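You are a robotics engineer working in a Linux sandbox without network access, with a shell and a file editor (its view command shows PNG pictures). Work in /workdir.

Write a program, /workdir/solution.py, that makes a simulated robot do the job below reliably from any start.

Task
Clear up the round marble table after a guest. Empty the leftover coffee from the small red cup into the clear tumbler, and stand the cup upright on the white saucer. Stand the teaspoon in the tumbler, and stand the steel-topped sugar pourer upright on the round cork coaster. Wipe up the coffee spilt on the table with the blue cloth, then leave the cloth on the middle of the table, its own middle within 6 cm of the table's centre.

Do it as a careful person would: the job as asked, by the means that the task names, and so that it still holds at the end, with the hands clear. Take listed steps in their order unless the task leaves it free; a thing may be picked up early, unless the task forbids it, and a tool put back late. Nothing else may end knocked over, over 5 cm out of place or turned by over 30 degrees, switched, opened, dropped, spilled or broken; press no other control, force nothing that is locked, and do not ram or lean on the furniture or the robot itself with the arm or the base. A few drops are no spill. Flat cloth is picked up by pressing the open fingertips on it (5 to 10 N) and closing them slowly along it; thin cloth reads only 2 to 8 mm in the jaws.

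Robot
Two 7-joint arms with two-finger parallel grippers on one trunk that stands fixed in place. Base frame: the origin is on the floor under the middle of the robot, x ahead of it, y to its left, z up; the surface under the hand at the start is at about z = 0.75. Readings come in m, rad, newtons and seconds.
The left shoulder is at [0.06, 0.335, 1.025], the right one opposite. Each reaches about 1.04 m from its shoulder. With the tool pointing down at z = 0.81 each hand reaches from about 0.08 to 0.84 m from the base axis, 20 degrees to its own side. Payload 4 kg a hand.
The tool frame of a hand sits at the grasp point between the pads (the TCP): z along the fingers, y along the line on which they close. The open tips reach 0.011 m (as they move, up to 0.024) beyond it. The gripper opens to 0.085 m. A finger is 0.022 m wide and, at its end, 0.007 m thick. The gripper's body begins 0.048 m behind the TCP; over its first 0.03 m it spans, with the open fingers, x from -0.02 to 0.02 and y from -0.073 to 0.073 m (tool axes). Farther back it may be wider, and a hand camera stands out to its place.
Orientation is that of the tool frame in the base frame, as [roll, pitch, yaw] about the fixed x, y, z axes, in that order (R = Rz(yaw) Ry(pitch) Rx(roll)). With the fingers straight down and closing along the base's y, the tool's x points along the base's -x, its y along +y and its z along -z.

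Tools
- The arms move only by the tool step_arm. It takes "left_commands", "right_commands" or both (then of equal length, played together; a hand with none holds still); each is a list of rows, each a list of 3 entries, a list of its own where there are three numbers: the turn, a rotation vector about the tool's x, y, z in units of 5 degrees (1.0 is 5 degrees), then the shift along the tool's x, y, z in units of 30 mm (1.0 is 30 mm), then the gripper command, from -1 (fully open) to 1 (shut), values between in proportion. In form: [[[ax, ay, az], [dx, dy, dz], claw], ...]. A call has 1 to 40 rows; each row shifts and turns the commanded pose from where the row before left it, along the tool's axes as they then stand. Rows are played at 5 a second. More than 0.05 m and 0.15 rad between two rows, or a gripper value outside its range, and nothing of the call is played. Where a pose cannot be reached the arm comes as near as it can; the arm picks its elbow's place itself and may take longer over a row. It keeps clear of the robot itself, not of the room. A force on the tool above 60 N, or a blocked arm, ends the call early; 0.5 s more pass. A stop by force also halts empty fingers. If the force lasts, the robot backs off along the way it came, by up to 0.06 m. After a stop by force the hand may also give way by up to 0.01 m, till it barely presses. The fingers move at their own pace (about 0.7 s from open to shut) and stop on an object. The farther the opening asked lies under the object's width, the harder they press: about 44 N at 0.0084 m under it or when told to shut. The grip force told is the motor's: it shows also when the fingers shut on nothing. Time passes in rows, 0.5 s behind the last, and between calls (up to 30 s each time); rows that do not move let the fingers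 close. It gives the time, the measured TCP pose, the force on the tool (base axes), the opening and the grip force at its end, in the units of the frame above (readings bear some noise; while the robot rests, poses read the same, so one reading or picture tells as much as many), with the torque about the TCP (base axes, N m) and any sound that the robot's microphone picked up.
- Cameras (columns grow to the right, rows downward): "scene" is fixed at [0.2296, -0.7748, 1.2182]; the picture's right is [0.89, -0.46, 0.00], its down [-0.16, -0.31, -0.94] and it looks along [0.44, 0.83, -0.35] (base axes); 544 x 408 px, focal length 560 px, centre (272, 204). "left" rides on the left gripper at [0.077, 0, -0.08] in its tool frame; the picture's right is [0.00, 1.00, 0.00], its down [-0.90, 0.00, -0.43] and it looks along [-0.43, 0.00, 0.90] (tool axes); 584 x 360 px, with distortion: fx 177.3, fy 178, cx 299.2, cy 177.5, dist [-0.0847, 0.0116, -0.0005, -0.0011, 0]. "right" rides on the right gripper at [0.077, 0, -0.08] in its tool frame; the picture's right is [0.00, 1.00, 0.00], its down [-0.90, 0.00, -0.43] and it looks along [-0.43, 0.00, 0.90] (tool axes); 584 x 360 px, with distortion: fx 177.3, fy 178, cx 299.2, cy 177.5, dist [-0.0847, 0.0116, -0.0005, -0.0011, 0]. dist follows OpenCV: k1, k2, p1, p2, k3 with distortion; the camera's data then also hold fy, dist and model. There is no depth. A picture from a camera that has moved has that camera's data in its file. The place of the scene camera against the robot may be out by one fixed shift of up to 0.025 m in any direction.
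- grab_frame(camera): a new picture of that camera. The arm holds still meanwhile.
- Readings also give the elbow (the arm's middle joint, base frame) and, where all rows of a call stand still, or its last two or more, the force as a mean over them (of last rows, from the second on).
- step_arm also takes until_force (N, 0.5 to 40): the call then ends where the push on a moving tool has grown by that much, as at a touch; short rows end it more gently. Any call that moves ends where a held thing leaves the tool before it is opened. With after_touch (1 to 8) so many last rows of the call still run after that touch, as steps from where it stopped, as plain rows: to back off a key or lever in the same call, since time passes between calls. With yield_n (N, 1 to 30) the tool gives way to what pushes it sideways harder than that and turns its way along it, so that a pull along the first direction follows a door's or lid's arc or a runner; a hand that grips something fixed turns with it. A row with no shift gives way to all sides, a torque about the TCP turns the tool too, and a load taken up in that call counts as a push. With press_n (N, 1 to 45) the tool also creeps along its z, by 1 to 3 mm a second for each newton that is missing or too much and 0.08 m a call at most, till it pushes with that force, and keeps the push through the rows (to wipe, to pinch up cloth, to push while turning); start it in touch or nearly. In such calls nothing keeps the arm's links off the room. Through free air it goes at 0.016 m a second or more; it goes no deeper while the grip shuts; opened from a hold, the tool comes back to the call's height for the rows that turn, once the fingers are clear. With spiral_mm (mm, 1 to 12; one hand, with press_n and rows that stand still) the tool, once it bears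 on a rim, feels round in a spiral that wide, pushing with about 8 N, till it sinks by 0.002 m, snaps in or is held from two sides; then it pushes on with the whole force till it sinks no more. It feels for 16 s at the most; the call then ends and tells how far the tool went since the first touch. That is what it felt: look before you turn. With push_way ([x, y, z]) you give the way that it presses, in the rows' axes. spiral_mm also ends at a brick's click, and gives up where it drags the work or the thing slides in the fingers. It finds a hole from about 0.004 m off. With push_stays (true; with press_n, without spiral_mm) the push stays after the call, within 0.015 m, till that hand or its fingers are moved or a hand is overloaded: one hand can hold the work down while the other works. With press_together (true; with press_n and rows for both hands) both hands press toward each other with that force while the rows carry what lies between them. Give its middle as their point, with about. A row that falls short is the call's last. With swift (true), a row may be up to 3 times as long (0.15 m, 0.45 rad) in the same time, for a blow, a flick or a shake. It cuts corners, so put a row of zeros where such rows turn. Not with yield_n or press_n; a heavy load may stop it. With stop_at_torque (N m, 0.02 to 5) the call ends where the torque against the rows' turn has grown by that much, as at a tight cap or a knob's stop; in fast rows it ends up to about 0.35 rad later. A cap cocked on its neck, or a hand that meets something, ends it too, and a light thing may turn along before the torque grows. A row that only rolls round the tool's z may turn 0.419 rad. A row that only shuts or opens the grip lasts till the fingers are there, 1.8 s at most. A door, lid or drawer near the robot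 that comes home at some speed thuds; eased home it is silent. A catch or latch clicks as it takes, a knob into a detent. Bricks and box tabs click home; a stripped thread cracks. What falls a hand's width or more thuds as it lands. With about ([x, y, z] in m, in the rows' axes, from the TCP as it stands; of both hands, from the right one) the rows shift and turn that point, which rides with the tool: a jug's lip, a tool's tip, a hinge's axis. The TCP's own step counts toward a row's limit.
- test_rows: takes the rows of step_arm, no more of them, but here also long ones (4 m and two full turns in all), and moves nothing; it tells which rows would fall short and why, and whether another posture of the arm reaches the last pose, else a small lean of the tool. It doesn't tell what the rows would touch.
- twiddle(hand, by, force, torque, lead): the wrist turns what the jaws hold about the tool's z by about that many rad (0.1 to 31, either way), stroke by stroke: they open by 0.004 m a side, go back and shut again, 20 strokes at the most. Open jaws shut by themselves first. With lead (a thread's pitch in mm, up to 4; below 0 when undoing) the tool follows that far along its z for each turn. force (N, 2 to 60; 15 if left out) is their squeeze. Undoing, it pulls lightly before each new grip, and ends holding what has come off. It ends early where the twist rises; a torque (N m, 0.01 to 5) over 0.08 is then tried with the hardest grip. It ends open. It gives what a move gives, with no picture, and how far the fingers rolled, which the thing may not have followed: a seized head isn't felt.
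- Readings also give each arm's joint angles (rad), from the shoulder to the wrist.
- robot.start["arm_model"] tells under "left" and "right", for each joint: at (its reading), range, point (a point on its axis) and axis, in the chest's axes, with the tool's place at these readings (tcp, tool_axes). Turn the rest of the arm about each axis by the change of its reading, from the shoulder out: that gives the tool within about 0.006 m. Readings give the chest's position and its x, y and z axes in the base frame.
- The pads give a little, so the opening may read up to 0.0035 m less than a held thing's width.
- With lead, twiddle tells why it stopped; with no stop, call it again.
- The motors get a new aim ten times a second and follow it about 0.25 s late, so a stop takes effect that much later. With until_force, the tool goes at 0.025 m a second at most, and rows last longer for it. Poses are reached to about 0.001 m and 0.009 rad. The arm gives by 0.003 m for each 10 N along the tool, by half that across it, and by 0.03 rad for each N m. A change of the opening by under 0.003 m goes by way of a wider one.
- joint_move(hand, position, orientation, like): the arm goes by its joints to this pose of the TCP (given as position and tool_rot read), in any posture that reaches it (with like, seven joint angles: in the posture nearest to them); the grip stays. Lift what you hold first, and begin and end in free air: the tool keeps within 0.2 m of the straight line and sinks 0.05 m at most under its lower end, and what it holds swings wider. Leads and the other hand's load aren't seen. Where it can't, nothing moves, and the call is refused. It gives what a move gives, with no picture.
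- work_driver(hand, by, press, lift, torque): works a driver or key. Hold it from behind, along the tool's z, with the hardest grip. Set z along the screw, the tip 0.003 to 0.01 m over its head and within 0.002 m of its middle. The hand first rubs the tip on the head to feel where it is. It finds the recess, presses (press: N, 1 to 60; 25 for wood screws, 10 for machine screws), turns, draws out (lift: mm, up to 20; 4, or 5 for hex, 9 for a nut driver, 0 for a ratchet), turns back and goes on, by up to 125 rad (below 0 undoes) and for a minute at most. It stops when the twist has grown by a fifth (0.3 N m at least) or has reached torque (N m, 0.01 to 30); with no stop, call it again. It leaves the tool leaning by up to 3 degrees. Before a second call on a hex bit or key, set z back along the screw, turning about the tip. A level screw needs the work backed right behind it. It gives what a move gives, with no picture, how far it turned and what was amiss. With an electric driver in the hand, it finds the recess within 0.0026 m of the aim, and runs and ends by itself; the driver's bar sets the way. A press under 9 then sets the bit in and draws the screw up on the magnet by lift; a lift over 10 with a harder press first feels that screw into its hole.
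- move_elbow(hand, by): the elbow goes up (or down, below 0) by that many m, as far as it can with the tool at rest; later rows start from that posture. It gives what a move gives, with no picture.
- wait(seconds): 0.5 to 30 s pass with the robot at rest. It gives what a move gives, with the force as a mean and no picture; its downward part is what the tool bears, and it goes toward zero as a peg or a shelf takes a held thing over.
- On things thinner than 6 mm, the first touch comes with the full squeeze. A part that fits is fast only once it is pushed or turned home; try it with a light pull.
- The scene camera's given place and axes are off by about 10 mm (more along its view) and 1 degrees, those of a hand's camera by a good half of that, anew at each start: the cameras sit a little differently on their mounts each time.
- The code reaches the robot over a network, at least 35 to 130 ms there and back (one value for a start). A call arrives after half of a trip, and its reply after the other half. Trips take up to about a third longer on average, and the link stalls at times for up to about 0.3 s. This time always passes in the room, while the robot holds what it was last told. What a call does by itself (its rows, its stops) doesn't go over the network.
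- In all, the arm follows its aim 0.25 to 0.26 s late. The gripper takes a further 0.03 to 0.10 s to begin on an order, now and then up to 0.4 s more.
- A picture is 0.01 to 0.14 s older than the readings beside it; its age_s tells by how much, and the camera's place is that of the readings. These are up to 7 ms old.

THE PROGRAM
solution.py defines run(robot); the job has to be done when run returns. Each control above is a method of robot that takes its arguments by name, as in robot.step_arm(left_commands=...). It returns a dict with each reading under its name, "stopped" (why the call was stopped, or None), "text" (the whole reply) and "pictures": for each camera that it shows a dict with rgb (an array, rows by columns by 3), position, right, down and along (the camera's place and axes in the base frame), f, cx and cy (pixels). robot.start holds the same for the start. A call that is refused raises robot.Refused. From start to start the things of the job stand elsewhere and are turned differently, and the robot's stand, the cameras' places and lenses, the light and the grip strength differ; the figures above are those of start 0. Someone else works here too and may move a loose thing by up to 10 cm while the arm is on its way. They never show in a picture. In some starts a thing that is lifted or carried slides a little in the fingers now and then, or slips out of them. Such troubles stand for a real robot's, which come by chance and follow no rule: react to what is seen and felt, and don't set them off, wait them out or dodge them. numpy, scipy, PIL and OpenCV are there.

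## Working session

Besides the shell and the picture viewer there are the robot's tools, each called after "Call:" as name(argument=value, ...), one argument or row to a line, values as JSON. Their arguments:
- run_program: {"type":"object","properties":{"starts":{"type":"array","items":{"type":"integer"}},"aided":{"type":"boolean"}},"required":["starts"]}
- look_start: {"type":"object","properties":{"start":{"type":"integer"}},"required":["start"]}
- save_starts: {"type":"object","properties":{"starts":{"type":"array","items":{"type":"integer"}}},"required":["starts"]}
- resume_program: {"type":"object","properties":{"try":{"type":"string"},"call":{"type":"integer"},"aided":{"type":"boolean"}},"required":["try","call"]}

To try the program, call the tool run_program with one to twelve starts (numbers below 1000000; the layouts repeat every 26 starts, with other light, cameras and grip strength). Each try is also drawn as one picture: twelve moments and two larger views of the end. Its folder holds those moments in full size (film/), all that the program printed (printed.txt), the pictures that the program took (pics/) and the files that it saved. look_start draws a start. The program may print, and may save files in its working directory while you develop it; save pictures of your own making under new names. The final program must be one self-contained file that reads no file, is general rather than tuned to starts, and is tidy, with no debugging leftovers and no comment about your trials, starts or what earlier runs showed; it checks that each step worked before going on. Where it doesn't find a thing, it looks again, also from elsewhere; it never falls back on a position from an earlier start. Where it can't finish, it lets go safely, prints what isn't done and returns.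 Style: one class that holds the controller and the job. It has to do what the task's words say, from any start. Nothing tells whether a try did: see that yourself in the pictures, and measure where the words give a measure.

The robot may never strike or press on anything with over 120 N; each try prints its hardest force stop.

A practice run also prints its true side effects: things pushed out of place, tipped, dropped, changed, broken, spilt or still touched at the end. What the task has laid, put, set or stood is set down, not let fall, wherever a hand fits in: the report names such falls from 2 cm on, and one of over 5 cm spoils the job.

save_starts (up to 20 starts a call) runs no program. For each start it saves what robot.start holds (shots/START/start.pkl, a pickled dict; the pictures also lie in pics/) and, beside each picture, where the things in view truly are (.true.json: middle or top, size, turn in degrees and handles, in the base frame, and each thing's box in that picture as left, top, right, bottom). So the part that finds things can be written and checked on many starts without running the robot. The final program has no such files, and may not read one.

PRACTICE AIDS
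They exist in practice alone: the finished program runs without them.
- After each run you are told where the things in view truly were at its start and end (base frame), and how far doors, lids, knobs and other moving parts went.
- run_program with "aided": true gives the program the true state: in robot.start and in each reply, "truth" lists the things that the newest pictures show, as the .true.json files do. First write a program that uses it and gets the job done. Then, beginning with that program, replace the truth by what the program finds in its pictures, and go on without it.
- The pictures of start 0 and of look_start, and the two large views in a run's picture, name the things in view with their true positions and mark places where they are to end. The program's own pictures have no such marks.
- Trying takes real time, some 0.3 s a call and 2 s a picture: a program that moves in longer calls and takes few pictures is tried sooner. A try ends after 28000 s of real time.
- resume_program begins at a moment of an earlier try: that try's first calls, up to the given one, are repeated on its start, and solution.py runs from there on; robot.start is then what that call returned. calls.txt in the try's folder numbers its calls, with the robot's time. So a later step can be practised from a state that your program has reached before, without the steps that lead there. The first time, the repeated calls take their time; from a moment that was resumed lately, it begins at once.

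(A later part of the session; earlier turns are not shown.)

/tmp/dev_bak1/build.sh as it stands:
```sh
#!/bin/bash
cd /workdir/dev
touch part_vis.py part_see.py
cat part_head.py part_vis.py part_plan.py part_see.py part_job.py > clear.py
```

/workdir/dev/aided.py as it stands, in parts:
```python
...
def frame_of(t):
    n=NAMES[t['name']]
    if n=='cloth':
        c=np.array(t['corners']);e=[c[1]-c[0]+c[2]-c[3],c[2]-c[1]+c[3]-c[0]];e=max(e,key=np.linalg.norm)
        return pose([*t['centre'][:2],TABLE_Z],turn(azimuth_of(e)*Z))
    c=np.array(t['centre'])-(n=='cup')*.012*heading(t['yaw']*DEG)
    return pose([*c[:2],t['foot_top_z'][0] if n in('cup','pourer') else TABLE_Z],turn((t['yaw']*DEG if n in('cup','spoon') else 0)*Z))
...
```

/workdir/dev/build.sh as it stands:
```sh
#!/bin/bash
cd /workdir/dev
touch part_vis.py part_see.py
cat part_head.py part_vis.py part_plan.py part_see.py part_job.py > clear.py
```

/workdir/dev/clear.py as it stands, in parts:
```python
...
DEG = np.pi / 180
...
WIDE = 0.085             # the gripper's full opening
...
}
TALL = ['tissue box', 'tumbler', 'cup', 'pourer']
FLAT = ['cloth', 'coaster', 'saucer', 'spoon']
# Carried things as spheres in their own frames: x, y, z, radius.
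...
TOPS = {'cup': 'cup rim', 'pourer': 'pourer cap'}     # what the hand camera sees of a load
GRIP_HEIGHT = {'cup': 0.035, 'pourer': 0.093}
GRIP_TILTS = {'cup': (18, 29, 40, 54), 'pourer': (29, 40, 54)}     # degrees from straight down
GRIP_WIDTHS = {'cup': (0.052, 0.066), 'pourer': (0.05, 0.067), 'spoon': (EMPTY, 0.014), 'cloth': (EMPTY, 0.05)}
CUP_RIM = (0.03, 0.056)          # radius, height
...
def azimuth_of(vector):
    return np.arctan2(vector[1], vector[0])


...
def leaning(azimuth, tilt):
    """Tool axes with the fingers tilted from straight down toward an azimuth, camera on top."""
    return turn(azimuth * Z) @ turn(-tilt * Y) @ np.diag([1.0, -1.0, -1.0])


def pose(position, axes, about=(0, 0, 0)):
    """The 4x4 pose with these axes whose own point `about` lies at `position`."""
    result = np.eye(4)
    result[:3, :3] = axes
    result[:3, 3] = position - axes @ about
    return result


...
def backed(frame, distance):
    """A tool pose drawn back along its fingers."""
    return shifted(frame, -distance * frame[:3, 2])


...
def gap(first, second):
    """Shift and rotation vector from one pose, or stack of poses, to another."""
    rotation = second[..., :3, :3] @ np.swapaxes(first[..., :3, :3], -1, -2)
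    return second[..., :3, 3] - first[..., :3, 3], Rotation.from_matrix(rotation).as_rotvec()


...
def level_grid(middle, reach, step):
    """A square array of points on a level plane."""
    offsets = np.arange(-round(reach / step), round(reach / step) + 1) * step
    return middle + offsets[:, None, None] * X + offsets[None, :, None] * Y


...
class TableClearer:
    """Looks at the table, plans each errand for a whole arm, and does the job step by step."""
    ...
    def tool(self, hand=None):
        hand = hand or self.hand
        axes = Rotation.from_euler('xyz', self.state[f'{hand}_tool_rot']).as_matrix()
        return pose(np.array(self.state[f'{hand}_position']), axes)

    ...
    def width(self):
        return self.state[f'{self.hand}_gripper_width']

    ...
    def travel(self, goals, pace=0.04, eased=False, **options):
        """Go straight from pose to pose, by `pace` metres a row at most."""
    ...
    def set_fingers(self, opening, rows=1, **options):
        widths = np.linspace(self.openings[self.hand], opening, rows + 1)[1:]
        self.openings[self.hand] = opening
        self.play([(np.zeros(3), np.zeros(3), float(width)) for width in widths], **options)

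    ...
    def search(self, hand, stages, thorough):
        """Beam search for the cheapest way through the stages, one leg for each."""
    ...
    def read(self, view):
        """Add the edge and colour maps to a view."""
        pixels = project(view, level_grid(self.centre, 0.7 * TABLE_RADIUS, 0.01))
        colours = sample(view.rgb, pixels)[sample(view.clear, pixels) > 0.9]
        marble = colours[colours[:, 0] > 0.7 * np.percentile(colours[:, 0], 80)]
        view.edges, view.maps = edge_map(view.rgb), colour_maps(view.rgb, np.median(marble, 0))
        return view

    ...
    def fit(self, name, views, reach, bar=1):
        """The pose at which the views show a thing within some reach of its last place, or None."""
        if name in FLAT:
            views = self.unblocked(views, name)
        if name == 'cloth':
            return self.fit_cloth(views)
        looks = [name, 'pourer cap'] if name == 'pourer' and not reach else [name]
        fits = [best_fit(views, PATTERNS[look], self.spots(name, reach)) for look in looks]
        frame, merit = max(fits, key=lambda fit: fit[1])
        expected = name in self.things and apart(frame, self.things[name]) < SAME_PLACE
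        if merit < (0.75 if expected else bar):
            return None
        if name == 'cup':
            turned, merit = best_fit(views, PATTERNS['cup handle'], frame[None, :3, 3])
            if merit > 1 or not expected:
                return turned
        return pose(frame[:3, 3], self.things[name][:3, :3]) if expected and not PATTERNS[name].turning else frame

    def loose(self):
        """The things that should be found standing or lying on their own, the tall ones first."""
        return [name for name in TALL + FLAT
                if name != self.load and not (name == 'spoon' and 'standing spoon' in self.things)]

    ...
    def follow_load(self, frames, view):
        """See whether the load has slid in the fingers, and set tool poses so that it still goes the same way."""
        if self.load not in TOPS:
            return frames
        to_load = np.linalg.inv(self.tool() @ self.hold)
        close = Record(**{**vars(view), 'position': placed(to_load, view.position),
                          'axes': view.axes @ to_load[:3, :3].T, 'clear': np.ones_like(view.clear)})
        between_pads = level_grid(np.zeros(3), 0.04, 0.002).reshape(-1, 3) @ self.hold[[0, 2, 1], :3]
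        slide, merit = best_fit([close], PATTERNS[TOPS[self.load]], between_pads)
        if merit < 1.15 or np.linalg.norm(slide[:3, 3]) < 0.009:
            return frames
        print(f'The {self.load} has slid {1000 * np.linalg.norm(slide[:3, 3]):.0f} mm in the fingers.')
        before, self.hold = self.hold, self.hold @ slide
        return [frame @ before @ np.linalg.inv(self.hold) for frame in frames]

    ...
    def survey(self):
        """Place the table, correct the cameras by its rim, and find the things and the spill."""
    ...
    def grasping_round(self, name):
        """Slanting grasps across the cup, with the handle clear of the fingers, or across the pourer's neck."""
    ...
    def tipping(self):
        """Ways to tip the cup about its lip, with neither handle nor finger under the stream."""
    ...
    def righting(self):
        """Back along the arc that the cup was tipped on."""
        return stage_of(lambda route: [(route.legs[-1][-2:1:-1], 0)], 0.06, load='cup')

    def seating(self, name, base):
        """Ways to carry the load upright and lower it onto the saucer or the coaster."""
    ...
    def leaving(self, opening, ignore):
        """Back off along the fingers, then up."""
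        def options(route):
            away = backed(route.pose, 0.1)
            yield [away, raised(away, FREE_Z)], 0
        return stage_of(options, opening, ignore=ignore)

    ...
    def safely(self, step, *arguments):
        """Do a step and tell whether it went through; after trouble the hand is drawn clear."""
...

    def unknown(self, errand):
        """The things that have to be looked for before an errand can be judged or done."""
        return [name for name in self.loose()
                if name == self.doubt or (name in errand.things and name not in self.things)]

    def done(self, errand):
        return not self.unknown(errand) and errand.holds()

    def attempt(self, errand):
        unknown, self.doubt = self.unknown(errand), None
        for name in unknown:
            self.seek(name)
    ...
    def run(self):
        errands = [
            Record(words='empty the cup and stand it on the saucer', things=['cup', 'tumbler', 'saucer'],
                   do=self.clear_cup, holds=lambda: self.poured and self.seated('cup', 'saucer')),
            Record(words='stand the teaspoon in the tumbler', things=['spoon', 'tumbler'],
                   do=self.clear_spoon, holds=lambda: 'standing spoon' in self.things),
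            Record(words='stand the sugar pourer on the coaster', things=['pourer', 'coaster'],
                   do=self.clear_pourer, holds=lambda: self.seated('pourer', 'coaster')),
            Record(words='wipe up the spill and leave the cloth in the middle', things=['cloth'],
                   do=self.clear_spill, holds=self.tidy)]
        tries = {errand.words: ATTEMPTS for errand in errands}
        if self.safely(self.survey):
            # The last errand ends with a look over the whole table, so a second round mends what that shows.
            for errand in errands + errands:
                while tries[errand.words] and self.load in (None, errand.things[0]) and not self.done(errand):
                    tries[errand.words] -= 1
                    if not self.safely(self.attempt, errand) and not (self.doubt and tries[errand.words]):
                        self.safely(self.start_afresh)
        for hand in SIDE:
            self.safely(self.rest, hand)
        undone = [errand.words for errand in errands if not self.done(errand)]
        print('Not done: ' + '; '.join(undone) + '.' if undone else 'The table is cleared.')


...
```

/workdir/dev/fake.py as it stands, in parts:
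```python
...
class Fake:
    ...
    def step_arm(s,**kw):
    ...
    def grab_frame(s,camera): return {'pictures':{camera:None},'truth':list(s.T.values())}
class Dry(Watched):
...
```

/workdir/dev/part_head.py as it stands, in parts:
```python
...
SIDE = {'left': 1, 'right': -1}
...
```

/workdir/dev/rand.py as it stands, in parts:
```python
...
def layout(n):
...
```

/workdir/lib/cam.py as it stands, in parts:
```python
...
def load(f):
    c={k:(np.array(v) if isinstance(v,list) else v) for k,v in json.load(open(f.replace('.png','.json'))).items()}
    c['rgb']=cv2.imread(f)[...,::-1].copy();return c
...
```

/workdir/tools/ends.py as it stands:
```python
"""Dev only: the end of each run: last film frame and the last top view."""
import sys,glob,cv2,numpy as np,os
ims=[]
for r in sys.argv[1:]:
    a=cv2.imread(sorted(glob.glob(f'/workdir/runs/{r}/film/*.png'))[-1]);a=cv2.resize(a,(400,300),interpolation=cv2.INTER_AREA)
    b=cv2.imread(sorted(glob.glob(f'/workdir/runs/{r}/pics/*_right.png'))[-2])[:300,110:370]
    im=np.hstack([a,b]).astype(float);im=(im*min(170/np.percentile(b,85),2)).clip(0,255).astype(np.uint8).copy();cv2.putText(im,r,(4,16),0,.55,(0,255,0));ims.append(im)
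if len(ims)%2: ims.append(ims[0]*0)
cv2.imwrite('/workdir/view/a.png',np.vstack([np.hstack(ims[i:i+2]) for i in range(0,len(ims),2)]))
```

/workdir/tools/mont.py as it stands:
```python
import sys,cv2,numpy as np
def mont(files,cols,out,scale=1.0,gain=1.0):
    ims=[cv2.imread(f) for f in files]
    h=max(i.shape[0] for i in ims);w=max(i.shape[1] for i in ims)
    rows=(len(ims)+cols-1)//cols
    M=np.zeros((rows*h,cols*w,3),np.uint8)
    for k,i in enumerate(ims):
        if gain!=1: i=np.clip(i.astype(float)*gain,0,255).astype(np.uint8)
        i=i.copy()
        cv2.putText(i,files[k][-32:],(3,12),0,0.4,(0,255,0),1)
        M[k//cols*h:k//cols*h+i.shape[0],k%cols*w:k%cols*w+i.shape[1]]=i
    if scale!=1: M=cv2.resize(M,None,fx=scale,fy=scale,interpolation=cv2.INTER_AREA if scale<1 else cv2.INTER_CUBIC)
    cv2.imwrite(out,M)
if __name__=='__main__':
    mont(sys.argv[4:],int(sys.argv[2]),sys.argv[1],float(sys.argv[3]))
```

Call:
resume_program(
  try="041_start23",
  call=24,
  aided=true,
)

```text
start 23: the program ran to its end; ended at 79 s after 25 calls; force stops 0; side effects: espresso cup is still touched; picture: runs/044_start23/film.png
truly, at the start (base frame, m): espresso cup middle [0.625, -0.357, 0.778], turned -92.0 degrees; tumbler middle [0.603, -0.178, 0.796], turned 131.0 degrees; saucer middle [0.844, -0.243, 0.76], turned -83.0 degrees; teaspoon middle [0.408, -0.177, 0.757], turned 120.0 degrees; sugar pourer middle [0.68, 0.361, 0.817], turned 92.0 degrees; coaster middle [0.671, 0.131, 0.753], turned -102.0 degrees; microfibre cloth middle [0.476, 0.147, 0.757]; round marble table top [0.653, 0.0, 0.75], turned -90.0 degrees
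truly, at the end (base frame, m): espresso cup middle [0.624, -0.354, 0.891], turned -92.0 degrees; tumbler middle [0.603, -0.178, 0.796], turned 131.0 degrees; saucer middle [0.844, -0.243, 0.76], turned -83.0 degrees; teaspoon middle [0.408, -0.177, 0.757], turned 120.0 degrees; sugar pourer middle [0.68, 0.361, 0.817], turned 92.0 degrees; coaster middle [0.671, 0.131, 0.753], turned -102.0 degrees; microfibre cloth middle [0.476, 0.147, 0.757]; round marble table top [0.653, 0.0, 0.75], turned -90.0 degrees
start 68.4 [0.6236, -0.3516, 0.7897] F [0.0, 0.6, 1.8] M [0.01, 0.06, 0.05] w 0.0598 34.7  [([0.624, -0.357, 0.778], -92.0, 0)]
lift 69.3 [0.6234, -0.3517, 0.8011] F [0.4, 0.7, -1.3] M [-0.06, 0.02, 0.03] w 0.0598 34.7  [([0.623, -0.357, 0.789], -92.0, 0)]
lift 70.2 [0.6227, -0.3512, 0.8129] F [-0.4, -1.1, -1.0] M [0.0, 0.0, 0.0] w 0.0598 34.1  [([0.623, -0.356, 0.801], -92.0, 0)]
lift 71.0 [0.6237, -0.351, 0.8242] F [-0.2, -0.4, -1.3] M [0.01, 0.0, -0.01] w 0.0598 34.3  [([0.624, -0.356, 0.813], -92.0, 0)]
lift 72.0 [0.6237, -0.3508, 0.8373] F [0.4, 0.3, -1.9] M [0.0, 0.01, 0.0] w 0.0598 35.0  [([0.624, -0.356, 0.826], -92.0, 0)]
lift 72.8 [0.6234, -0.352, 0.8487] F [-0.7, 0.6, -1.6] M [0.01, 0.0, 0.01] w 0.0598 34.1  [([0.623, -0.357, 0.837], -92.0, 0)]
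lift 73.7 [0.6235, -0.3517, 0.8613] F [-0.5, 0.3, -1.1] M [-0.01, 0.01, -0.03] w 0.0598 34.6  [([0.623, -0.357, 0.849], -92.0, 0)]
lift 74.6 [0.6241, -0.3513, 0.8733] F [0.0, -0.4, -1.0] M [0.01, 0.0, 0.01] w 0.0598 35.0  [([0.624, -0.357, 0.862], -92.0, 0)]
lift 75.5 [0.6235, -0.3516, 0.8855] F [0.1, 1.0, -3.7] M [-0.23, 0.05, 0.06] w 0.0599 0.1  [([0.624, -0.355, 0.843], -92.0, 10)]
lift 76.4 [0.6231, -0.3512, 0.8975] F [-0.3, -0.5, -2.2] M [0.0, 0.01, -0.02] w 0.0604 35.3  [([0.624, -0.354, 0.855], -92.0, 10)]
lift 77.3 [0.6237, -0.3507, 0.9095] F [-0.4, 0.1, -1.6] M [0.0, -0.03, -0.01] w 0.0604 34.7  [([0.624, -0.354, 0.867], -92.0, 10)]
lift 78.2 [0.6237, -0.3521, 0.9214] F [0.1, -1.1, -1.7] M [0.01, -0.03, -0.01] w 0.0604 34.7  [([0.624, -0.355, 0.879], -92.0, 10)]
lift 79.1 [0.6234, -0.3514, 0.9332] F [0.0, 0.0, -1.2] M [0.0, 0.01, -0.01] w 0.0604 35.2  [([0.624, -0.354, 0.89], -92.0, 10)]
```

```bash
cd /workdir; cat > solution.py <<'E'
import sys;sys.path.insert(0,'/workdir/dev')
import numpy as np
from scipy.spatial.transform import Rotation
def show(tag,r):
    print(tag,r['time_s'],r['right_position'],'F',r['right_wrist_force'],'M',r['right_moment'],'w',r['right_gripper_width'],r['right_gripper_force'],r['stopped'] or '',end=' ')
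def cup(robot):
    g=robot.grab_frame(camera='right')
    print([(t['centre'],t.get('yaw'),t.get('tilt')) for t in g['truth'] if 'cup' in t['name']])
def run(robot):
    r=robot.start
    R=Rotation.from_euler('xyz',r['right_tool_rot']).as_matrix()
    r=robot.step_arm(right_commands=[[[0,0,0],(np.array([0,0.001,-.0105])@R/.03).tolist(),-1]]);show('down',r);cup(robot)
    r=robot.step_arm(right_commands=[[[0,0,0],[0,0,0],1]]);show('grip',r);cup(robot)
    s=np.linspace(0,1,11);s=np.diff(s*s*(3-2*s))*0.14
    r=robot.step_arm(right_commands=[[[0,0,0],(np.array([0,0,d])@R/.03).tolist(),1] for d in s]+[[[0,0,0],[0,0,0],1]]*6);show('lift',r);cup(robot)
    robot.grab_frame(camera='scene')
E
```

```text
(no output)
```

Call:
resume_program(
  try="041_start23",
  call=22,
  aided=true,
)

```text
start 23: the program ran to its end; ended at 73 s after 7 calls; force stops 0; side effects: espresso cup is still touched; picture: runs/045_start23/film.png
truly, at the start (base frame, m): espresso cup middle [0.625, -0.357, 0.778], turned -92.0 degrees; tumbler middle [0.603, -0.178, 0.796], turned 131.0 degrees; saucer middle [0.844, -0.243, 0.76], turned -83.0 degrees; teaspoon middle [0.408, -0.177, 0.757], turned 120.0 degrees; sugar pourer middle [0.68, 0.361, 0.817], turned 92.0 degrees; coaster middle [0.671, 0.131, 0.753], turned -102.0 degrees; microfibre cloth middle [0.476, 0.147, 0.757]; round marble table top [0.653, 0.0, 0.75], turned -90.0 degrees
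truly, at the end (base frame, m): espresso cup middle [0.622, -0.356, 0.894], turned -92.0 degrees; tumbler middle [0.603, -0.178, 0.796], turned 131.0 degrees; saucer middle [0.844, -0.243, 0.76], turned -83.0 degrees; teaspoon middle [0.408, -0.177, 0.757], turned 120.0 degrees; sugar pourer middle [0.68, 0.361, 0.817], turned 92.0 degrees; coaster middle [0.671, 0.131, 0.753], turned -102.0 degrees; microfibre cloth middle [0.476, 0.147, 0.757]; round marble table top [0.653, 0.0, 0.75], turned -90.0 degrees
down 67.3 [0.6239, -0.3506, 0.7787] F [-0.6, -0.8, 0.7] M [-0.01, 0.01, 0.02] w 0.0848 0.1  [([0.625, -0.357, 0.778], -92.0, 0)]
grip 69.1 [0.624, -0.3507, 0.779] F [0.3, 0.6, 0.3] M [0.04, 0.04, 0.01] w 0.0589 34.5  [([0.624, -0.357, 0.778], -92.0, 0)]
lift 73.0 [0.6233, -0.3505, 0.9189] F [-0.4, 0.3, -1.6] M [0.02, -0.01, -0.01] w 0.0599 34.8  [([0.622, -0.356, 0.894], -92.0, 2)]
```

```bash
cd /workdir; python - <<'E'
import sys,glob,os,re
sys.path.insert(0,'tools')
from mont import mont
files=[]
for run in ('040_start21','041_start22','041_start25'):
    F=sorted(f for f in glob.glob(f'runs/{run}/pics/*.png') if 'scene' not in f)
    files+=[F[15],F[16],F[17],F[21]]
mont(files,4,'view/a.png',0.62,1.3)
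E
```

```text
(no output)
```

View /workdir/view/a.png

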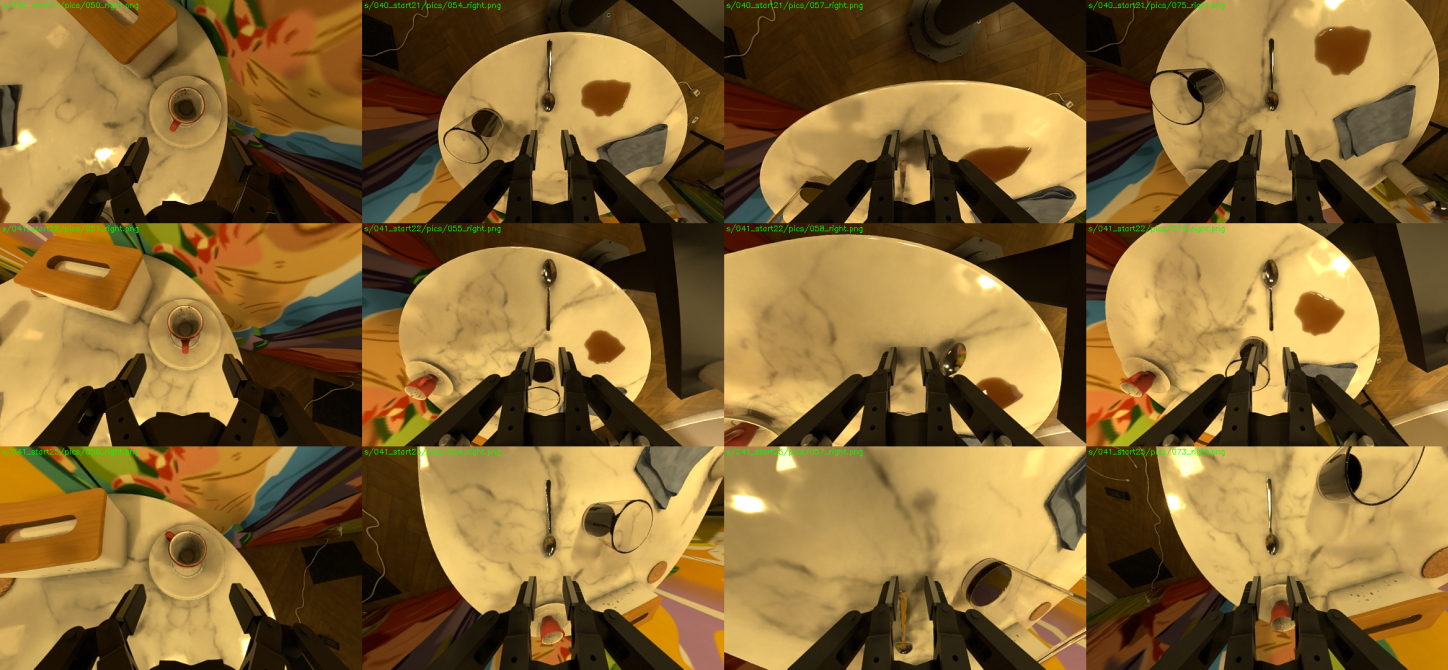

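```bash
cd /workdir; cat > solution.py <<'E'
import sys;sys.path.insert(0,'/workdir/dev')
from clear import *
from aided import frame_of
import pickle
def run(robot):
    class R:
        start={**pickle.load(open('/workdir/shots/0/start.pkl','rb')),**robot.start}
        def __getattr__(s,n): return getattr(robot,n)
    j=TableClearer(R());j.hand='right'
    def cup():
        g=robot.grab_frame(camera='right');t=[t for t in g['truth'] if 'cup' in t['name']][0];return frame_of(t),t
    f,t=cup();j.travel([backed(j.tool(),.07)],pace=.02)
    for offset,tilt in ((180,40),(180,54),(146,40),(214,40),(152,40),(146,29),(180,18),(146,54)):
        g=pose(f[:3,3]+.025*Z,leaning(azimuth_of(f[:,0])+offset*DEG,tilt*DEG),.005*Z)
        j.travel([backed(g,.08)]);j.travel([backed(g,.02),g],pace=.01);F=j.state['right_wrist_force'];e=np.linalg.norm(gap(j.tool(),g)[0])
        a,ta=cup();j.set_fingers(0);w=j.width();F2=j.state['right_wrist_force'];b,tb=cup();j.set_fingers(WIDE);j.travel([backed(g,.08)],pace=.02)
        print(offset,tilt,'err %.4f'%e,'moved',((a-f)[:2,3]*1e3).round(1),ta['yaw']-t['yaw'],F,'shut',((b-a)[:3,3]*1e3).round(1),tb['yaw']-ta['yaw'],tb['tilt'],w,F2)
        f,t=cup()
E
```

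```text
(no output)
```

Call:
resume_program(
  try="041_start23",
  call=22,
  aided=true,
)

```text
start 23: the program ran to its end; ended at 137 s after 66 calls; force stops 0; side effects: none; picture: runs/046_start23/film.png
truly, at the start (base frame, m): espresso cup middle [0.625, -0.357, 0.778], turned -92.0 degrees; tumbler middle [0.603, -0.178, 0.796], turned 131.0 degrees; saucer middle [0.844, -0.243, 0.76], turned -83.0 degrees; teaspoon middle [0.408, -0.177, 0.757], turned 120.0 degrees; sugar pourer middle [0.68, 0.361, 0.817], turned 92.0 degrees; coaster middle [0.671, 0.131, 0.753], turned -102.0 degrees; microfibre cloth middle [0.476, 0.147, 0.757]; round marble table top [0.653, 0.0, 0.75], turned -90.0 degrees
truly, at the end (base frame, m): espresso cup middle [0.625, -0.345, 0.778], turned -101.0 degrees; tumbler middle [0.603, -0.178, 0.796], turned 131.0 degrees; saucer middle [0.844, -0.243, 0.76], turned -83.0 degrees; teaspoon middle [0.408, -0.177, 0.757], turned 120.0 degrees; sugar pourer middle [0.68, 0.361, 0.817], turned 92.0 degrees; coaster middle [0.671, 0.131, 0.753], turned -102.0 degrees; microfibre cloth middle [0.476, 0.147, 0.757]; round marble table top [0.653, 0.0, 0.75], turned -90.0 degrees
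180 40 err 0.0005 moved [0. 0.] 0.0 [-0.3, -0.2, 0.7] shut [0. 0. 0.] 0.0 0 0.0593 [-0.2, 0.1, 0.1]
180 54 err 0.0009 moved [0. 1.] 0.0 [-0.3, -1.0, 1.6] shut [-0.2 -1.  -1. ] 1.0 1 0.0584 [-0.3, -0.5, 0.7]
146 40 err 0.0008 moved [0. 0.] 0.0 [-0.4, -0.2, 0.3] shut [1.3 1.9 0. ] -6.0 0 0.0592 [-0.6, 0.8, 2.2]
214 40 err 0.0012 moved [0. 0.] 0.0 [-0.8, -0.1, 0.7] shut [-1.5  3.1  0. ] 7.0 0 0.0587 [0.3, 0.3, 2.3]
152 40 err 0.0020 moved [0. 0.] 0.0 [-0.1, 0.6, 0.5] shut [0.4 1.  0. ] -2.0 0 0.0592 [0.3, 0.5, 0.2]
146 29 err 0.0007 moved [0. 0.] 0.0 [1.4, -0.1, 0.4] shut [-1.  0.  0.] 0.0 0 0.0601 [0.6, 1.1, 0.4]
180 18 err 0.0015 moved [0. 0.] 0.0 [-0.6, 0.2, 0.4] shut [0. 0. 0.] 0.0 0 0.0594 [0.2, 0.7, 0.2]
146 54 err 0.0012 moved [0. 0.] 0.0 [0.1, 0.3, 0.4] shut [2.9 4.8 0. ] -9.0 0 0.0583 [-1.0, -0.7, 2.6]
```

```bash
cd /workdir; python - <<'E'
import glob
S={p:open(p).read() for p in glob.glob('dev/part_*.py')}
def rep(a,b):
    hits=[p for p in S if a in S[p]];assert len(hits)==1 and S[hits[0]].count(a)==1,(a,hits)
    S[hits[0]]=S[hits[0]].replace(a,b)
rep("""GRIP_HEIGHT = {'cup': 0.035, 'pourer': 0.093}
GRIP_TILTS = {'cup': (18, 29, 40, 54), 'pourer': (29, 40, 54)}     # degrees from straight down
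""","""GRIP_HEIGHT = {'cup': 0.025, 'pourer': 0.093}         # well under the widest part, for a deep hold
# In degrees: the fingers' heading, for the cup taken from its handle, and their tilt from straight down.
GRASPS = {'cup': [*product((-46, -32, -16, 0, 16, 32, 46), (18, 29, 40, 54)),
                  *product((156, 168, 180, 192, 204), (18, 29, 40))],
          'pourer': [*product(range(-120, 121, 24), (29, 40, 54))]}
""")
rep("""            if name == 'cup':
                ways = [(azimuth_of(frame[:, 0]) + offset * DEG, ((offset + 90) % 180 - 90) ** 2 / 1500)
                        for offset in (-46, -32, -16, 0, 16, 32, 46, 146, 162, 180, 198, 214)]
            else:
                ways = [(azimuth * DEG, 0) for azimuth in range(-120, 121, 24)]
            for (azimuth, cost), tilt in product(ways, GRIP_TILTS[name]):
                grasp = pose(frame[:3, 3] + GRIP_HEIGHT[name] * Z, leaning(azimuth, tilt * DEG), 0.005 * Z)
                yield [backed(grasp, 0.1), grasp], cost + max(40 - tilt, 0) / 10
""","""            for offset, tilt in GRASPS[name]:
                azimuth, cost = offset * DEG, max(40 - tilt, 0) / 10
                if name == 'cup':
                    azimuth, cost = azimuth + azimuth_of(frame[:, 0]), cost + ((offset + 90) % 180 - 90) ** 2 / 1500
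                grasp = pose(frame[:3, 3] + GRIP_HEIGHT[name] * Z, leaning(azimuth, tilt * DEG), 0.005 * Z)
                yield [backed(grasp, 0.1), grasp], cost
""")
rep("level_grid(np.zeros(3), 0.04, 0.002).reshape(-1, 3) @ self.hold","level_grid(np.zeros(3), 0.046, 0.002).reshape(-1, 3) @ self.hold")
rep("""TALL = ['tissue box', 'tumbler', 'cup', 'pourer']
""","""BREAKABLE = ['tumbler', 'cup', 'pourer']
TALL = ['tissue box', *BREAKABLE]
""")
rep('''    def unknown(self, errand):
        """The things that have to be looked for before an errand can be judged or done."""
        return [name for name in self.loose()
                if name == self.doubt or (name in errand.things and name not in self.things)]

    def done(self, errand):
        return not self.unknown(errand) and errand.holds()

    def attempt(self, errand):
        unknown, self.doubt = self.unknown(errand), None
''','''    def unknown(self, needed):
        """The things that have to be looked for: one in doubt, and needed ones that have no known place."""
        return [name for name in self.loose() if name == self.doubt or (name in needed and name not in self.things)]

    def done(self, errand):
        return not self.unknown(errand.things) and errand.holds()

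    def attempt(self, errand):
        unknown, self.doubt = self.unknown(errand.things + BREAKABLE), None
''')
rep("""                        self.safely(self.start_afresh)
""","""                        self.safely(self.start_afresh)
                if any(name not in self.things for name in BREAKABLE):
                    break       # it may lie toppled where the hand or the cloth would sweep it off the table
""")
for p,s in S.items(): open(p,'w').write(s)
E
bash dev/build.sh; grep -n "GRIP_TILTS" dev/*.py; awk 'length>120' dev/clear.py; sed -n 90,150p dev/aided.py | cut -c1-220; cd dev; export OMP_NUM_THREADS=1; (timeout 540 python rand.py $(seq 400 429) > /tmp/rd1.txt 2>&1 &) ; timeout 540 python rand.py $(seq 450 479) > /tmp/rd2.txt 2>&1; sleep 20; cat /tmp/rd1.txt /tmp/rd2.txt | wc -l; cat /tmp/rd1.txt /tmp/rd2.txt | grep -v "OK .*\]  $" | cut -c1-330
```

```text
        if len(stages)==1 and 'wiping' in stages[0].options.__qualname__: s.say('RUB',r and ('%.1f'%r.cost,r.legs[0][3][:2,3].round(3),round(azimuth_of(r.legs[0][3][:,0])/DEG)),'cpu %.1f'%(time.process_time()-t))
        return r
    def cup_is_empty(s): return s.told('EMPTY',super().cup_is_empty())
    def spoon_stands(s,v): MERITS.clear();r=super().spoon_stands(v);return s.told('STANDS %s'%MERITS,r)
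    def find_spill(s,*a): super().find_spill(*a);s.say('SPILL',len(s.spill),(s.spill.mean(0)-s.centre).round(3) if len(s.spill) else '')
    def calibrate(s,v): super().calibrate(v);s.say('CALIBRATED',(s.centre-s.T['round marble table']['top']).round(4) if s.T else s.centre,{k:(m*1e3).round() for k,m in s.mounts.items()})
    def look(s):
        v=super().look()
        if s.load in('cup','pourer','spoon') and s.load in s.T:
            t=s.T[s.load];f=s.tool()@s.hold;c=placed(f,np.array({'cup':(.012,0,.028),'pourer':(0,0,.0675),'spoon':(0,0,.007)}[s.load]))
            s.say('INHAND',s.load,((np.array(t['centre'])-c)*1e3).round(),'tilt',t.get('tilt'),'yaw %.0f'%(wrapped(t['yaw']*DEG-azimuth_of(f[:,0]))/DEG) if s.load!='pourer' else '')
        return v
    def safely(s,step,*a):
        def wrap(*a):
            try: step(*a)
            except Exception as e: s.say('TROUBLE',repr(e));raise
        return super().safely(wrap,*a)
def run(robot):
    j=Watched(robot)
    try: j.run()
    finally: j.robot.save();print('cpu %.0f s'%time.process_time())
class Alarmed(Watched):
    """Dev only: each of my own checks is made to fail once, to exercise the recovery code."""
    WHICH=[('cup','is not between the fingers'),('tumbler','is not under the lip'),('saucer','meets the cup at the wrong height'),
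           ('tumbler','meets the spoon at the wrong height'),('coaster','is not where it was')]
    def insist(s,name,holds,words):
        if not hasattr(s,'used'): s.used=set()
        if (name,words) in s.WHICH and (name,words) not in s.used:
            s.used.add((name,words));holds=False
        return super().insist(name,holds,words)
    WHICH=[('tumbler','meets the spoon at the wrong height'),('coaster','meets the pourer at the wrong height'),('saucer','is not where it was')]
    def find_spill(s,views):
        old=s.spill;super().find_spill(views)
        if len(old) and not len(s.spill) and 'wet' not in s.used: s.used.add('wet');s.spill=old[:150]
def run_alarmed(robot):
    j=Alarmed(robot)
    try: j.run()
    finally: j.robot.save();print('cpu %.0f s'%time.process_time())
class Steep(Watched):
    """Dev only: the rarely chosen grasps are made the cheapest."""
    def grasping_round(s,name):
        st=super().grasping_round(name);base=st.options
        def options(route):
            for leg,cost in base(route):
                tilt=np.arccos(-leg[-1][2,2])/DEG
                if name=='cup':
                    off=abs((np.degrees(azimuth_of(s.things['cup'][:,0])-azimuth_of(leg[-1][:,2]))+90)%180-90)
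                    yield leg,(0 if tilt<20 else 6 if tilt<30 else 30)+(0 if off>33 else 5)
                else: yield leg,(0 if tilt<30 else 30)
        st.options=options;return st
def run_steep(robot):
    j=Steep(robot)
    try: j.run()
    finally: j.robot.save();print('cpu %.0f s'%time.process_time())
def run_splash(robot):
    """Dev only: the full cup is let fall, to have a splash to practise on."""
    j=Watched(robot)
    try:
        j.survey()
        j.pick_round('cup',[j.tipping()])
        j.move([shifted(j.tool(),.12*Z)],**j.gait());j.load=None;j.set_fingers(WIDE);j.get_clear()
60
477 Not done: empty the cup and stand it on the saucer. [1.4, 1.99, 4.7] ['0.022'] ["['grasping_round', 'tipping', 'righting', 'seating', 'leaving']"] {'esp': [16, -180], 'tum': [-96, -129], 'sau': [231, -222], 'tea': [-238, -234], 'sug': [46, 300], 'coa': [61, 76]}
```

```bash
cd /workdir; python - <<'E'
p='dev/part_head.py';s=open(p).read()
a="""*product((156, 168, 180, 192, 204), (18, 29, 40))],"""
assert a in s
s=s.replace(a,"""*product((156, 168, 180, 192, 204), (18, 29, 40)), *product((146, 214), (18, 29))],""")
open(p,'w').write(s)
E
bash dev/build.sh; cd dev; export OMP_NUM_THREADS=1; cat why.py | head -40; python rand.py 477 | cut -c1-250; cat > /tmp/w477.py <<'E'
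import sys;sys.path.insert(0,'/workdir/dev')
from rand import *
os.chdir('/tmp')
f,done=layout(int(sys.argv[1]));j=Dry(f);j.survey()
print(j.centre,azimuth_of(j.things['cup'][:,0])/DEG)
st=[j.grasping_round('cup'),j.tipping(),j.righting(),j.seating('cup','saucer'),j.leaving(WIDE,['cup','saucer'])]
for hand in SIDE:
  for S in (st[:1],st[:3],st[:4],[st[0],*st[3:]]):
    r=j.search(hand,S,True);print(hand,len(S),r and ('%.1f'%r.cost,[(round(azimuth_of(l[-1][:,2])/DEG),round(np.arccos(-l[-1][2,2])/DEG)) for l in r.legs]))
E
python /tmp/w477.py 477
```

```text
from rand import *
class Why(Dry):
    def rate(s,hand,routes,stage):
        super().rate(hand,routes,stage);n=stage.options.__qualname__.split('.')[1]
        ok=[r for r in routes if r.cost<np.inf]
        if n!='viewing': print('   ',hand,n,len(routes),len(ok),sorted({(round(azimuth_of(r.legs[0][-1][:,2])/DEG),round(np.arccos(-r.legs[0][-1][2,2])/DEG)) for r in ok}),'%.1f'%min([r.cost for r in ok]+[99]))
os.chdir('/tmp')
for a in sys.argv[1:]:
    f,done=layout(int(a));j=Why(f);j.survey();print(a,'centre',j.centre[:2],'cup yaw %.0f'%f.T['espresso cup']['yaw'],{k[:3]:(p*1e3).round().astype(int).tolist() for k,p in done.items()})
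    t=time.process_time()
    try: j.plan([j.grasping_round('cup'),j.tipping(),j.righting(),j.seating('cup','saucer'),j.leaving(WIDE,['cup','saucer'])],'right');print('  FOUND %.0f s'%(time.process_time()-t))
    except RuntimeError as e: print('  ',e)
477 Not done: empty the cup and stand it on the saucer. [1.4, 1.99, 4.7] ['0.022'] ["['grasping_round', 'tipping', 'righting', 'seating', 'leaving']"] {'esp': [16, -180], 'tum': [-96, -129], 'sau': [231, -222], 'tea': [-238, -234], 'sug': [46, 300], 
[0.703 0.05  0.75 ] 153.7760073648722
left 1 ('5.0', [(-60, 29)])
left 3 ('10.7', [(-60, 29), (28, 82), (-110, 29)])
left 4 None
left 3 None
right 1 ('4.0', [(-60, 18)])
right 3 ('9.9', [(-60, 29), (103, 82), (-35, 29)])
right 4 None
right 3 None
```

```bash
cd /workdir; python - <<'E'
import glob,re
S={p:open(p).read() for p in glob.glob('dev/part_*.py')}
def rep(a,b):
    hits=[p for p in S if a in S[p]];assert len(hits)==1 and S[hits[0]].count(a)==1,(a,hits)
    S[hits[0]]=S[hits[0]].replace(a,b)
s=S['dev/part_head.py'];a=s[s.index("GRIP_HEIGHT = "):s.index("GRIP_WIDTHS = ")]
rep(a,"""# Grasps: the fingers' heading (for the cup taken from its handle) and tilt from straight down, in degrees, and height.
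# A low grasp holds the cup deeper; with the handle toward the palm, the wider angles need a higher one.
GRASPS = {'cup': [*product((-46, -32, -16, 0, 16, 32, 46), (18, 29, 40, 54), [0.025]),
                  *product((156, 168, 180, 192, 204), (18, 29, 40), [0.025]),
                  *product((146, 180, 214), (18, 29, 40, 54), [0.035])],
          'pourer': [*product(range(-120, 121, 24), (29, 40, 54), [0.093])]}
""")
rep("""            for offset, tilt in GRASPS[name]:
                azimuth, cost = offset * DEG, max(40 - tilt, 0) / 10
                if name == 'cup':
                    azimuth, cost = azimuth + azimuth_of(frame[:, 0]), cost + ((offset + 90) % 180 - 90) ** 2 / 1500
                grasp = pose(frame[:3, 3] + GRIP_HEIGHT[name] * Z, leaning(azimuth, tilt * DEG), 0.005 * Z)
""","""            for offset, tilt, height in GRASPS[name]:
                azimuth, cost = offset * DEG, max(40 - tilt, 0) / 10
                if name == 'cup':
                    azimuth += azimuth_of(frame[:, 0])
                    cost += ((offset + 90) % 180 - 90) ** 2 / 1500 + 400 * (height - 0.025)
                grasp = pose(frame[:3, 3] + height * Z, leaning(azimuth, tilt * DEG), 0.005 * Z)
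""")
for p,s in S.items(): open(p,'w').write(s)
E
bash dev/build.sh; grep -n "GRIP_HEIGHT" dev/*.py; awk 'length>120' dev/clear.py; cd dev; export OMP_NUM_THREADS=1; (timeout 560 python rand.py 477 $(seq 430 449) $(seq 500 510) > /tmp/rd1.txt 2>&1 &) ; timeout 560 python rand.py $(seq 480 499) $(seq 511 522) > /tmp/rd2.txt 2>&1; sleep 10; cat /tmp/rd1.txt /tmp/rd2.txt | wc -l; head -1 /tmp/rd1.txt; cat /tmp/rd1.txt /tmp/rd2.txt | grep -v "OK .*\]  $" | cut -c1-330; cd ..; printf "import sys;sys.path.insert(0,'/workdir/dev')\nfrom aided import run\n" > solution.py
```

```text
64
477 OK [14.85, 1.69, 1.99, 4.7] ['0.022']  
```

Call:
run_program(
  starts=[23,15,20,80],
  aided=true,
)

```text
start 23: the program ran to its end; ended at 258 s after 108 calls; force stops 0; side effects: none; picture: runs/047_start23/film.png
truly, at the start (base frame, m): espresso cup middle [0.625, -0.357, 0.778], turned -92.0 degrees; tumbler middle [0.603, -0.178, 0.796], turned 131.0 degrees; saucer middle [0.844, -0.243, 0.76], turned -83.0 degrees; teaspoon middle [0.408, -0.177, 0.757], turned 120.0 degrees; sugar pourer middle [0.68, 0.361, 0.817], turned 92.0 degrees; coaster middle [0.671, 0.131, 0.753], turned -102.0 degrees; microfibre cloth middle [0.476, 0.147, 0.757]; round marble table top [0.653, 0.0, 0.75], turned -90.0 degrees
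truly, at the end (base frame, m): espresso cup middle [0.842, -0.253, 0.784], turned -107.0 degrees; tumbler middle [0.603, -0.178, 0.796], turned 131.0 degrees; saucer middle [0.844, -0.243, 0.76], turned -83.0 degrees; teaspoon middle [0.609, -0.189, 0.817], turned 120.0 degrees; sugar pourer middle [0.671, 0.131, 0.823], turned 72.0 degrees; coaster middle [0.671, 0.131, 0.753], turned -102.0 degrees; microfibre cloth middle [0.664, 0.005, 0.773]; round marble table top [0.653, 0.0, 0.75], turned -90.0 degrees
The table is cleared.
cpu 40 s

start 15: the program ran to its end; ended at 261 s after 107 calls; force stops 0; side effects: none; picture: runs/047_start15/film.png
truly, at the start (base frame, m): espresso cup middle [0.594, -0.296, 0.778], turned 103.0 degrees; tumbler middle [0.58, -0.136, 0.796], turned 80.0 degrees; saucer middle [0.79, -0.199, 0.76], turned 179.0 degrees; teaspoon middle [0.387, -0.208, 0.757], turned 56.0 degrees; sugar pourer middle [0.63, 0.37, 0.817], turned -87.0 degrees; coaster middle [0.808, 0.2, 0.753], turned 95.0 degrees; microfibre cloth middle [0.426, 0.147, 0.757]; round marble table top [0.603, 0.0, 0.75], turned -90.0 degrees
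truly, at the end (base frame, m): espresso cup middle [0.786, -0.206, 0.784], turned -153.0 degrees; tumbler middle [0.58, -0.136, 0.796], turned 80.0 degrees; saucer middle [0.79, -0.199, 0.76], turned 179.0 degrees; teaspoon middle [0.588, -0.146, 0.817], turned 136.0 degrees; sugar pourer middle [0.807, 0.199, 0.823], turned -107.0 degrees; coaster middle [0.808, 0.2, 0.753], turned 95.0 degrees; microfibre cloth middle [0.607, 0.001, 0.773]; round marble table top [0.603, 0.0, 0.75], turned -90.0 degrees
The table is cleared.
cpu 38 s

start 20: the program ran to its end; ended at 266 s after 109 calls; force stops 0; side effects: none; picture: runs/047_start20/film.png
truly, at the start (base frame, m): espresso cup middle [0.496, -0.298, 0.778], turned 95.0 degrees; tumbler middle [0.593, -0.107, 0.796], turned -70.0 degrees; saucer middle [0.794, -0.245, 0.76], turned 85.0 degrees; teaspoon middle [0.433, -0.087, 0.757], turned -105.0 degrees; sugar pourer middle [0.476, 0.322, 0.817], turned -8.0 degrees; coaster middle [0.763, 0.212, 0.753], turned -7.0 degrees; microfibre cloth middle [0.426, 0.147, 0.757]; round marble table top [0.603, 0.0, 0.75], turned -90.0 degrees
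truly, at the end (base frame, m): espresso cup middle [0.787, -0.234, 0.784], turned 160.0 degrees; tumbler middle [0.593, -0.107, 0.796], turned -70.0 degrees; saucer middle [0.794, -0.245, 0.76], turned 85.0 degrees; teaspoon middle [0.599, -0.118, 0.817], turned 117.0 degrees; sugar pourer middle [0.762, 0.216, 0.823], turned 11.0 degrees; coaster middle [0.763, 0.212, 0.753], turned -7.0 degrees; microfibre cloth middle [0.605, 0.021, 0.773]; round marble table top [0.603, 0.0, 0.75], turned -90.0 degrees
The table is cleared.
cpu 38 s

start 80: the program ran to its end; ended at 356 s after 176 calls; force stops 0; side effects: none; picture: runs/047_start80/film.png
truly, at the start (base frame, m): espresso cup middle [0.634, -0.175, 0.778], turned -125.0 degrees; tumbler middle [0.518, 0.043, 0.796], turned -151.0 degrees; saucer middle [0.685, -0.026, 0.76], turned -176.0 degrees; teaspoon middle [0.484, -0.103, 0.757], turned 137.0 degrees; sugar pourer middle [0.785, 0.439, 0.817], turned -5.0 degrees; coaster middle [0.723, 0.198, 0.753], turned -50.0 degrees; microfibre cloth middle [0.476, 0.247, 0.757]; round marble table top [0.653, 0.1, 0.75], turned -90.0 degrees
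truly, at the end (base frame, m): espresso cup middle [0.691, -0.035, 0.784], turned -68.0 degrees; tumbler middle [0.518, 0.043, 0.796], turned -151.0 degrees; saucer middle [0.685, -0.026, 0.76], turned -176.0 degrees; teaspoon middle [0.515, 0.056, 0.818], turned -60.0 degrees; sugar pourer middle [0.723, 0.197, 0.823], turned -30.0 degrees; coaster middle [0.723, 0.198, 0.753], turned -50.0 degrees; microfibre cloth middle [0.632, 0.13, 0.776]; round marble table top [0.653, 0.1, 0.75], turned -90.0 degrees
Trouble: the spoon is not between the fingers.
Trouble: the spoon is not between the fingers.
Trouble: the spoon is not in the fingers.
Trouble: the pourer is not in the fingers.
The table is cleared.
cpu 50 s
```

```bash
cd /workdir; for r in 047_start23 047_start15 047_start20 047_start80; do echo "== $r"; grep -E "INHAND cup|CONTACT cup|EMPTY|'grasping_round', 'tipping'" runs/$r/log.txt | sed "s/'//g; s/  */ /g" | cut -c1-150 | tr '\n' ';'; grep "grip<pick_round" runs/$r/log.txt | head -1 | sed 's/.* w \([0-9.]*\) \([0-9.]*\) q.*/w \1 \2/'; grep -A1 "release<stand_on" runs/$r/log.txt | head -2 | cut -c1-150; done; grep -B3 -A12 "pourer is not in the fingers" runs/047_start80/log.txt | cut -c1-260; python tools/ends.py 041_start22 041_start24 041_start25 047_start23 047_start20 047_start80
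```

```text
== 047_start23
 plan [grasping_round, tipping, righting, seating, leaving] right cost 5.71 entry cpu 3.3 [(74, 40), (-81, 68), (99, 40), (59, 40), (59, 40)]; INHAND cup [-1. 2. 0.] tilt 0 yaw -0; INHAND cup [-0. 1. -1.] tilt 36 yaw -0; INHAND cup [-1. 2. 0.] tilt 0 yaw -1; EMPTY True | ; INHAND cup [ 0. 1. -0.] tilt 0 yaw -0; CONTACT cup True 0.5;w 0.0592 34.2
38 step_arm right 1 play<set_fingers<release<stand_on {} t 95.2 p [0.8424, -0.2483, 0.7854] F [-0.6, 0.8, 0.7] w 0.0853 0.2 q [-0.25  1.32 -0.43  0.68
39 step_arm right 9 play<move<release {} t 97.6 p [0.8115, -0.3045, 0.8618] F [0.1, 0.2, 0.6] w 0.0853 0.0 q [-0.37  1.16 -0.45  0.8  -0.3   1.03  1.4
== 047_start15
 plan [grasping_round, tipping, righting, seating, leaving] right cost 6.86 entry cpu 2.8 [(-53, 40), (-61, 72), (72, 40), (52, 40), (52, 40)]; INHAND cup [ 2. 3. -0.] tilt 0 yaw 1; INHAND cup [ 2. 3. -1.] tilt 36 yaw 2; INHAND cup [2. 3. 1.] tilt 0 yaw 2; EMPTY True | ; INHAND cup [3. 2. 0.] tilt 0 yaw 2; CONTACT cup True -2.8;w 0.059 20.0
38 step_arm right 1 play<set_fingers<release<stand_on {} t 100.1 p [0.7924, -0.2046, 0.7833] F [0.4, -0.4, -0.7] w 0.0852 0.1 q [-0.28  1.14 -0.5   1.
39 step_arm right 9 play<move<release {} t 102.5 p [0.7527, -0.256, 0.8603] F [0.0, 1.0, -0.1] w 0.0852 0.1 q [-0.42  0.96 -0.54  1.34 -0.3   0.56  1.
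== 047_start20
 plan [grasping_round, tipping, righting, seating, leaving] right cost 5.95 direct cpu 3.2 [(-86, 40), (119, 68), (-61, 40), (-21, 40), (-21, 40)]; INHAND cup [ 1. -1. -0.] tilt 0 yaw -1; INHAND cup [ 1. -1. -1.] tilt 36 yaw 0; INHAND cup [-0. -1. -0.] tilt 0 yaw -0; EMPTY True | ; INHAND cup [ 1. -1. -0.] tilt 0 yaw -0; CONTACT cup True 0.1;w 0.0585 32.0
37 step_arm right 1 play<set_fingers<release<stand_on {} t 92.9 p [0.7911, -0.2359, 0.7852] F [-0.3, -0.1, 0.1] w 0.085 0.0 q [ 0.24  1.   -0.09  1.4 
38 step_arm right 9 play<move<release {} t 95.3 p [0.73, -0.2144, 0.8624] F [0.7, -0.4, -0.3] w 0.085 0.0 q [ 0.29  0.78 -0.11  1.59  1.25  0.52 -1.74
== 047_start80
 plan [grasping_round, tipping, righting, seating, leaving] right cost 5.47 direct cpu 3.3 [(31, 40), (-27, 72), (106, 40), (86, 40), (86, 40)]; INHAND cup [-2. 3. -0.] tilt 0 yaw -1; INHAND cup [-1. 2. -1.] tilt 36 yaw -2; INHAND cup [-2. 3. 0.] tilt 0 yaw -0; EMPTY True | ; INHAND cup [0. 4. 0.] tilt 0 yaw -0; CONTACT cup True 0.0;w 0.058 35.2
37 step_arm right 1 play<set_fingers<release<stand_on {} t 84.4 p [0.686, -0.0342, 0.7846] F [-0.2, 0.2, 0.7] w 0.0852 0.1 q [-0.26  1.41 -1.18  1.1  
38 step_arm right 9 play<move<release {} t 86.7 p [0.6829, -0.0986, 0.8609] F [-0.2, 0.6, -0.2] w 0.0852 0.1 q [-0.38  1.3  -1.24  1.12  0.56  1.    1
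    plan ['seating', 'leaving'] left cost 0.90 direct cpu 0.1 [(-40, 40), (-40, 40)]
          room {} margin {}
120 step_arm left 16 play<move<approach {} t 226.4 p [0.59, 0.3107, 0.9129] F [-0.1, 0.2, -0.2] w 0.0 28.9 q [-0.92  0.71 -0.97  1.97  0.17  0.24  0.76] stopped in row 16 (left hand): the held thing left the tool; the comma 
    TROUBLE RuntimeError('the pourer is not in the fingers')
121 step_arm left 5 play<get_clear<safely {} t 228.1 p [0.59, 0.3093, 1.0] F [-0.2, 0.2, -0.5] w 0.0 29.1 q [-1.02  0.58 -1.12  1.85  0.09  0.48  0.73]  
122 step_arm left 1 play<set_fingers<get_clear<safely {} t 229.4 p [0.5901, 0.3093, 1.0] F [-0.4, 0.1, -0.2] w 0.0848 0.1 q [-1.02  0.58 -1.12  1.85  0.09  0.48  0.73]  
    plan ['viewing'] left cost 0.30 direct cpu 0.1 [(-55, 20)]
          room {} margin {}
123 step_arm left 4 play<move<look_at {} t 231.0 p [0.5196, 0.412, 1.0205] F [0.7, 0.8, -0.1] w 0.0848 0.1 q [-1.1   0.57 -1.12  1.57  0.22  1.12  0.98]  
124 picture left look<look<look_at<look_round [('pourer', [0.666, 0.357, 0.817], -30.0, 0)]
    plan ['viewing'] left cost 0.36 direct cpu 0.1 [(0, 20)]
          room {} margin {}
125 step_arm left 7 play<move<look_at {} t 233.3 p [0.4668, 0.3114, 1.019] F [0.0, -0.4, -0.4] w 0.0848 0.1 q [-0.71  0.09 -0.82  1.96  0.15  0.78 -0.19]  
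126 picture left look<look<look_at<look_round []
    plan ['viewing'] left cost 0.55 direct cpu 0.1 [(55, 20)]
          room {} margin {}
```

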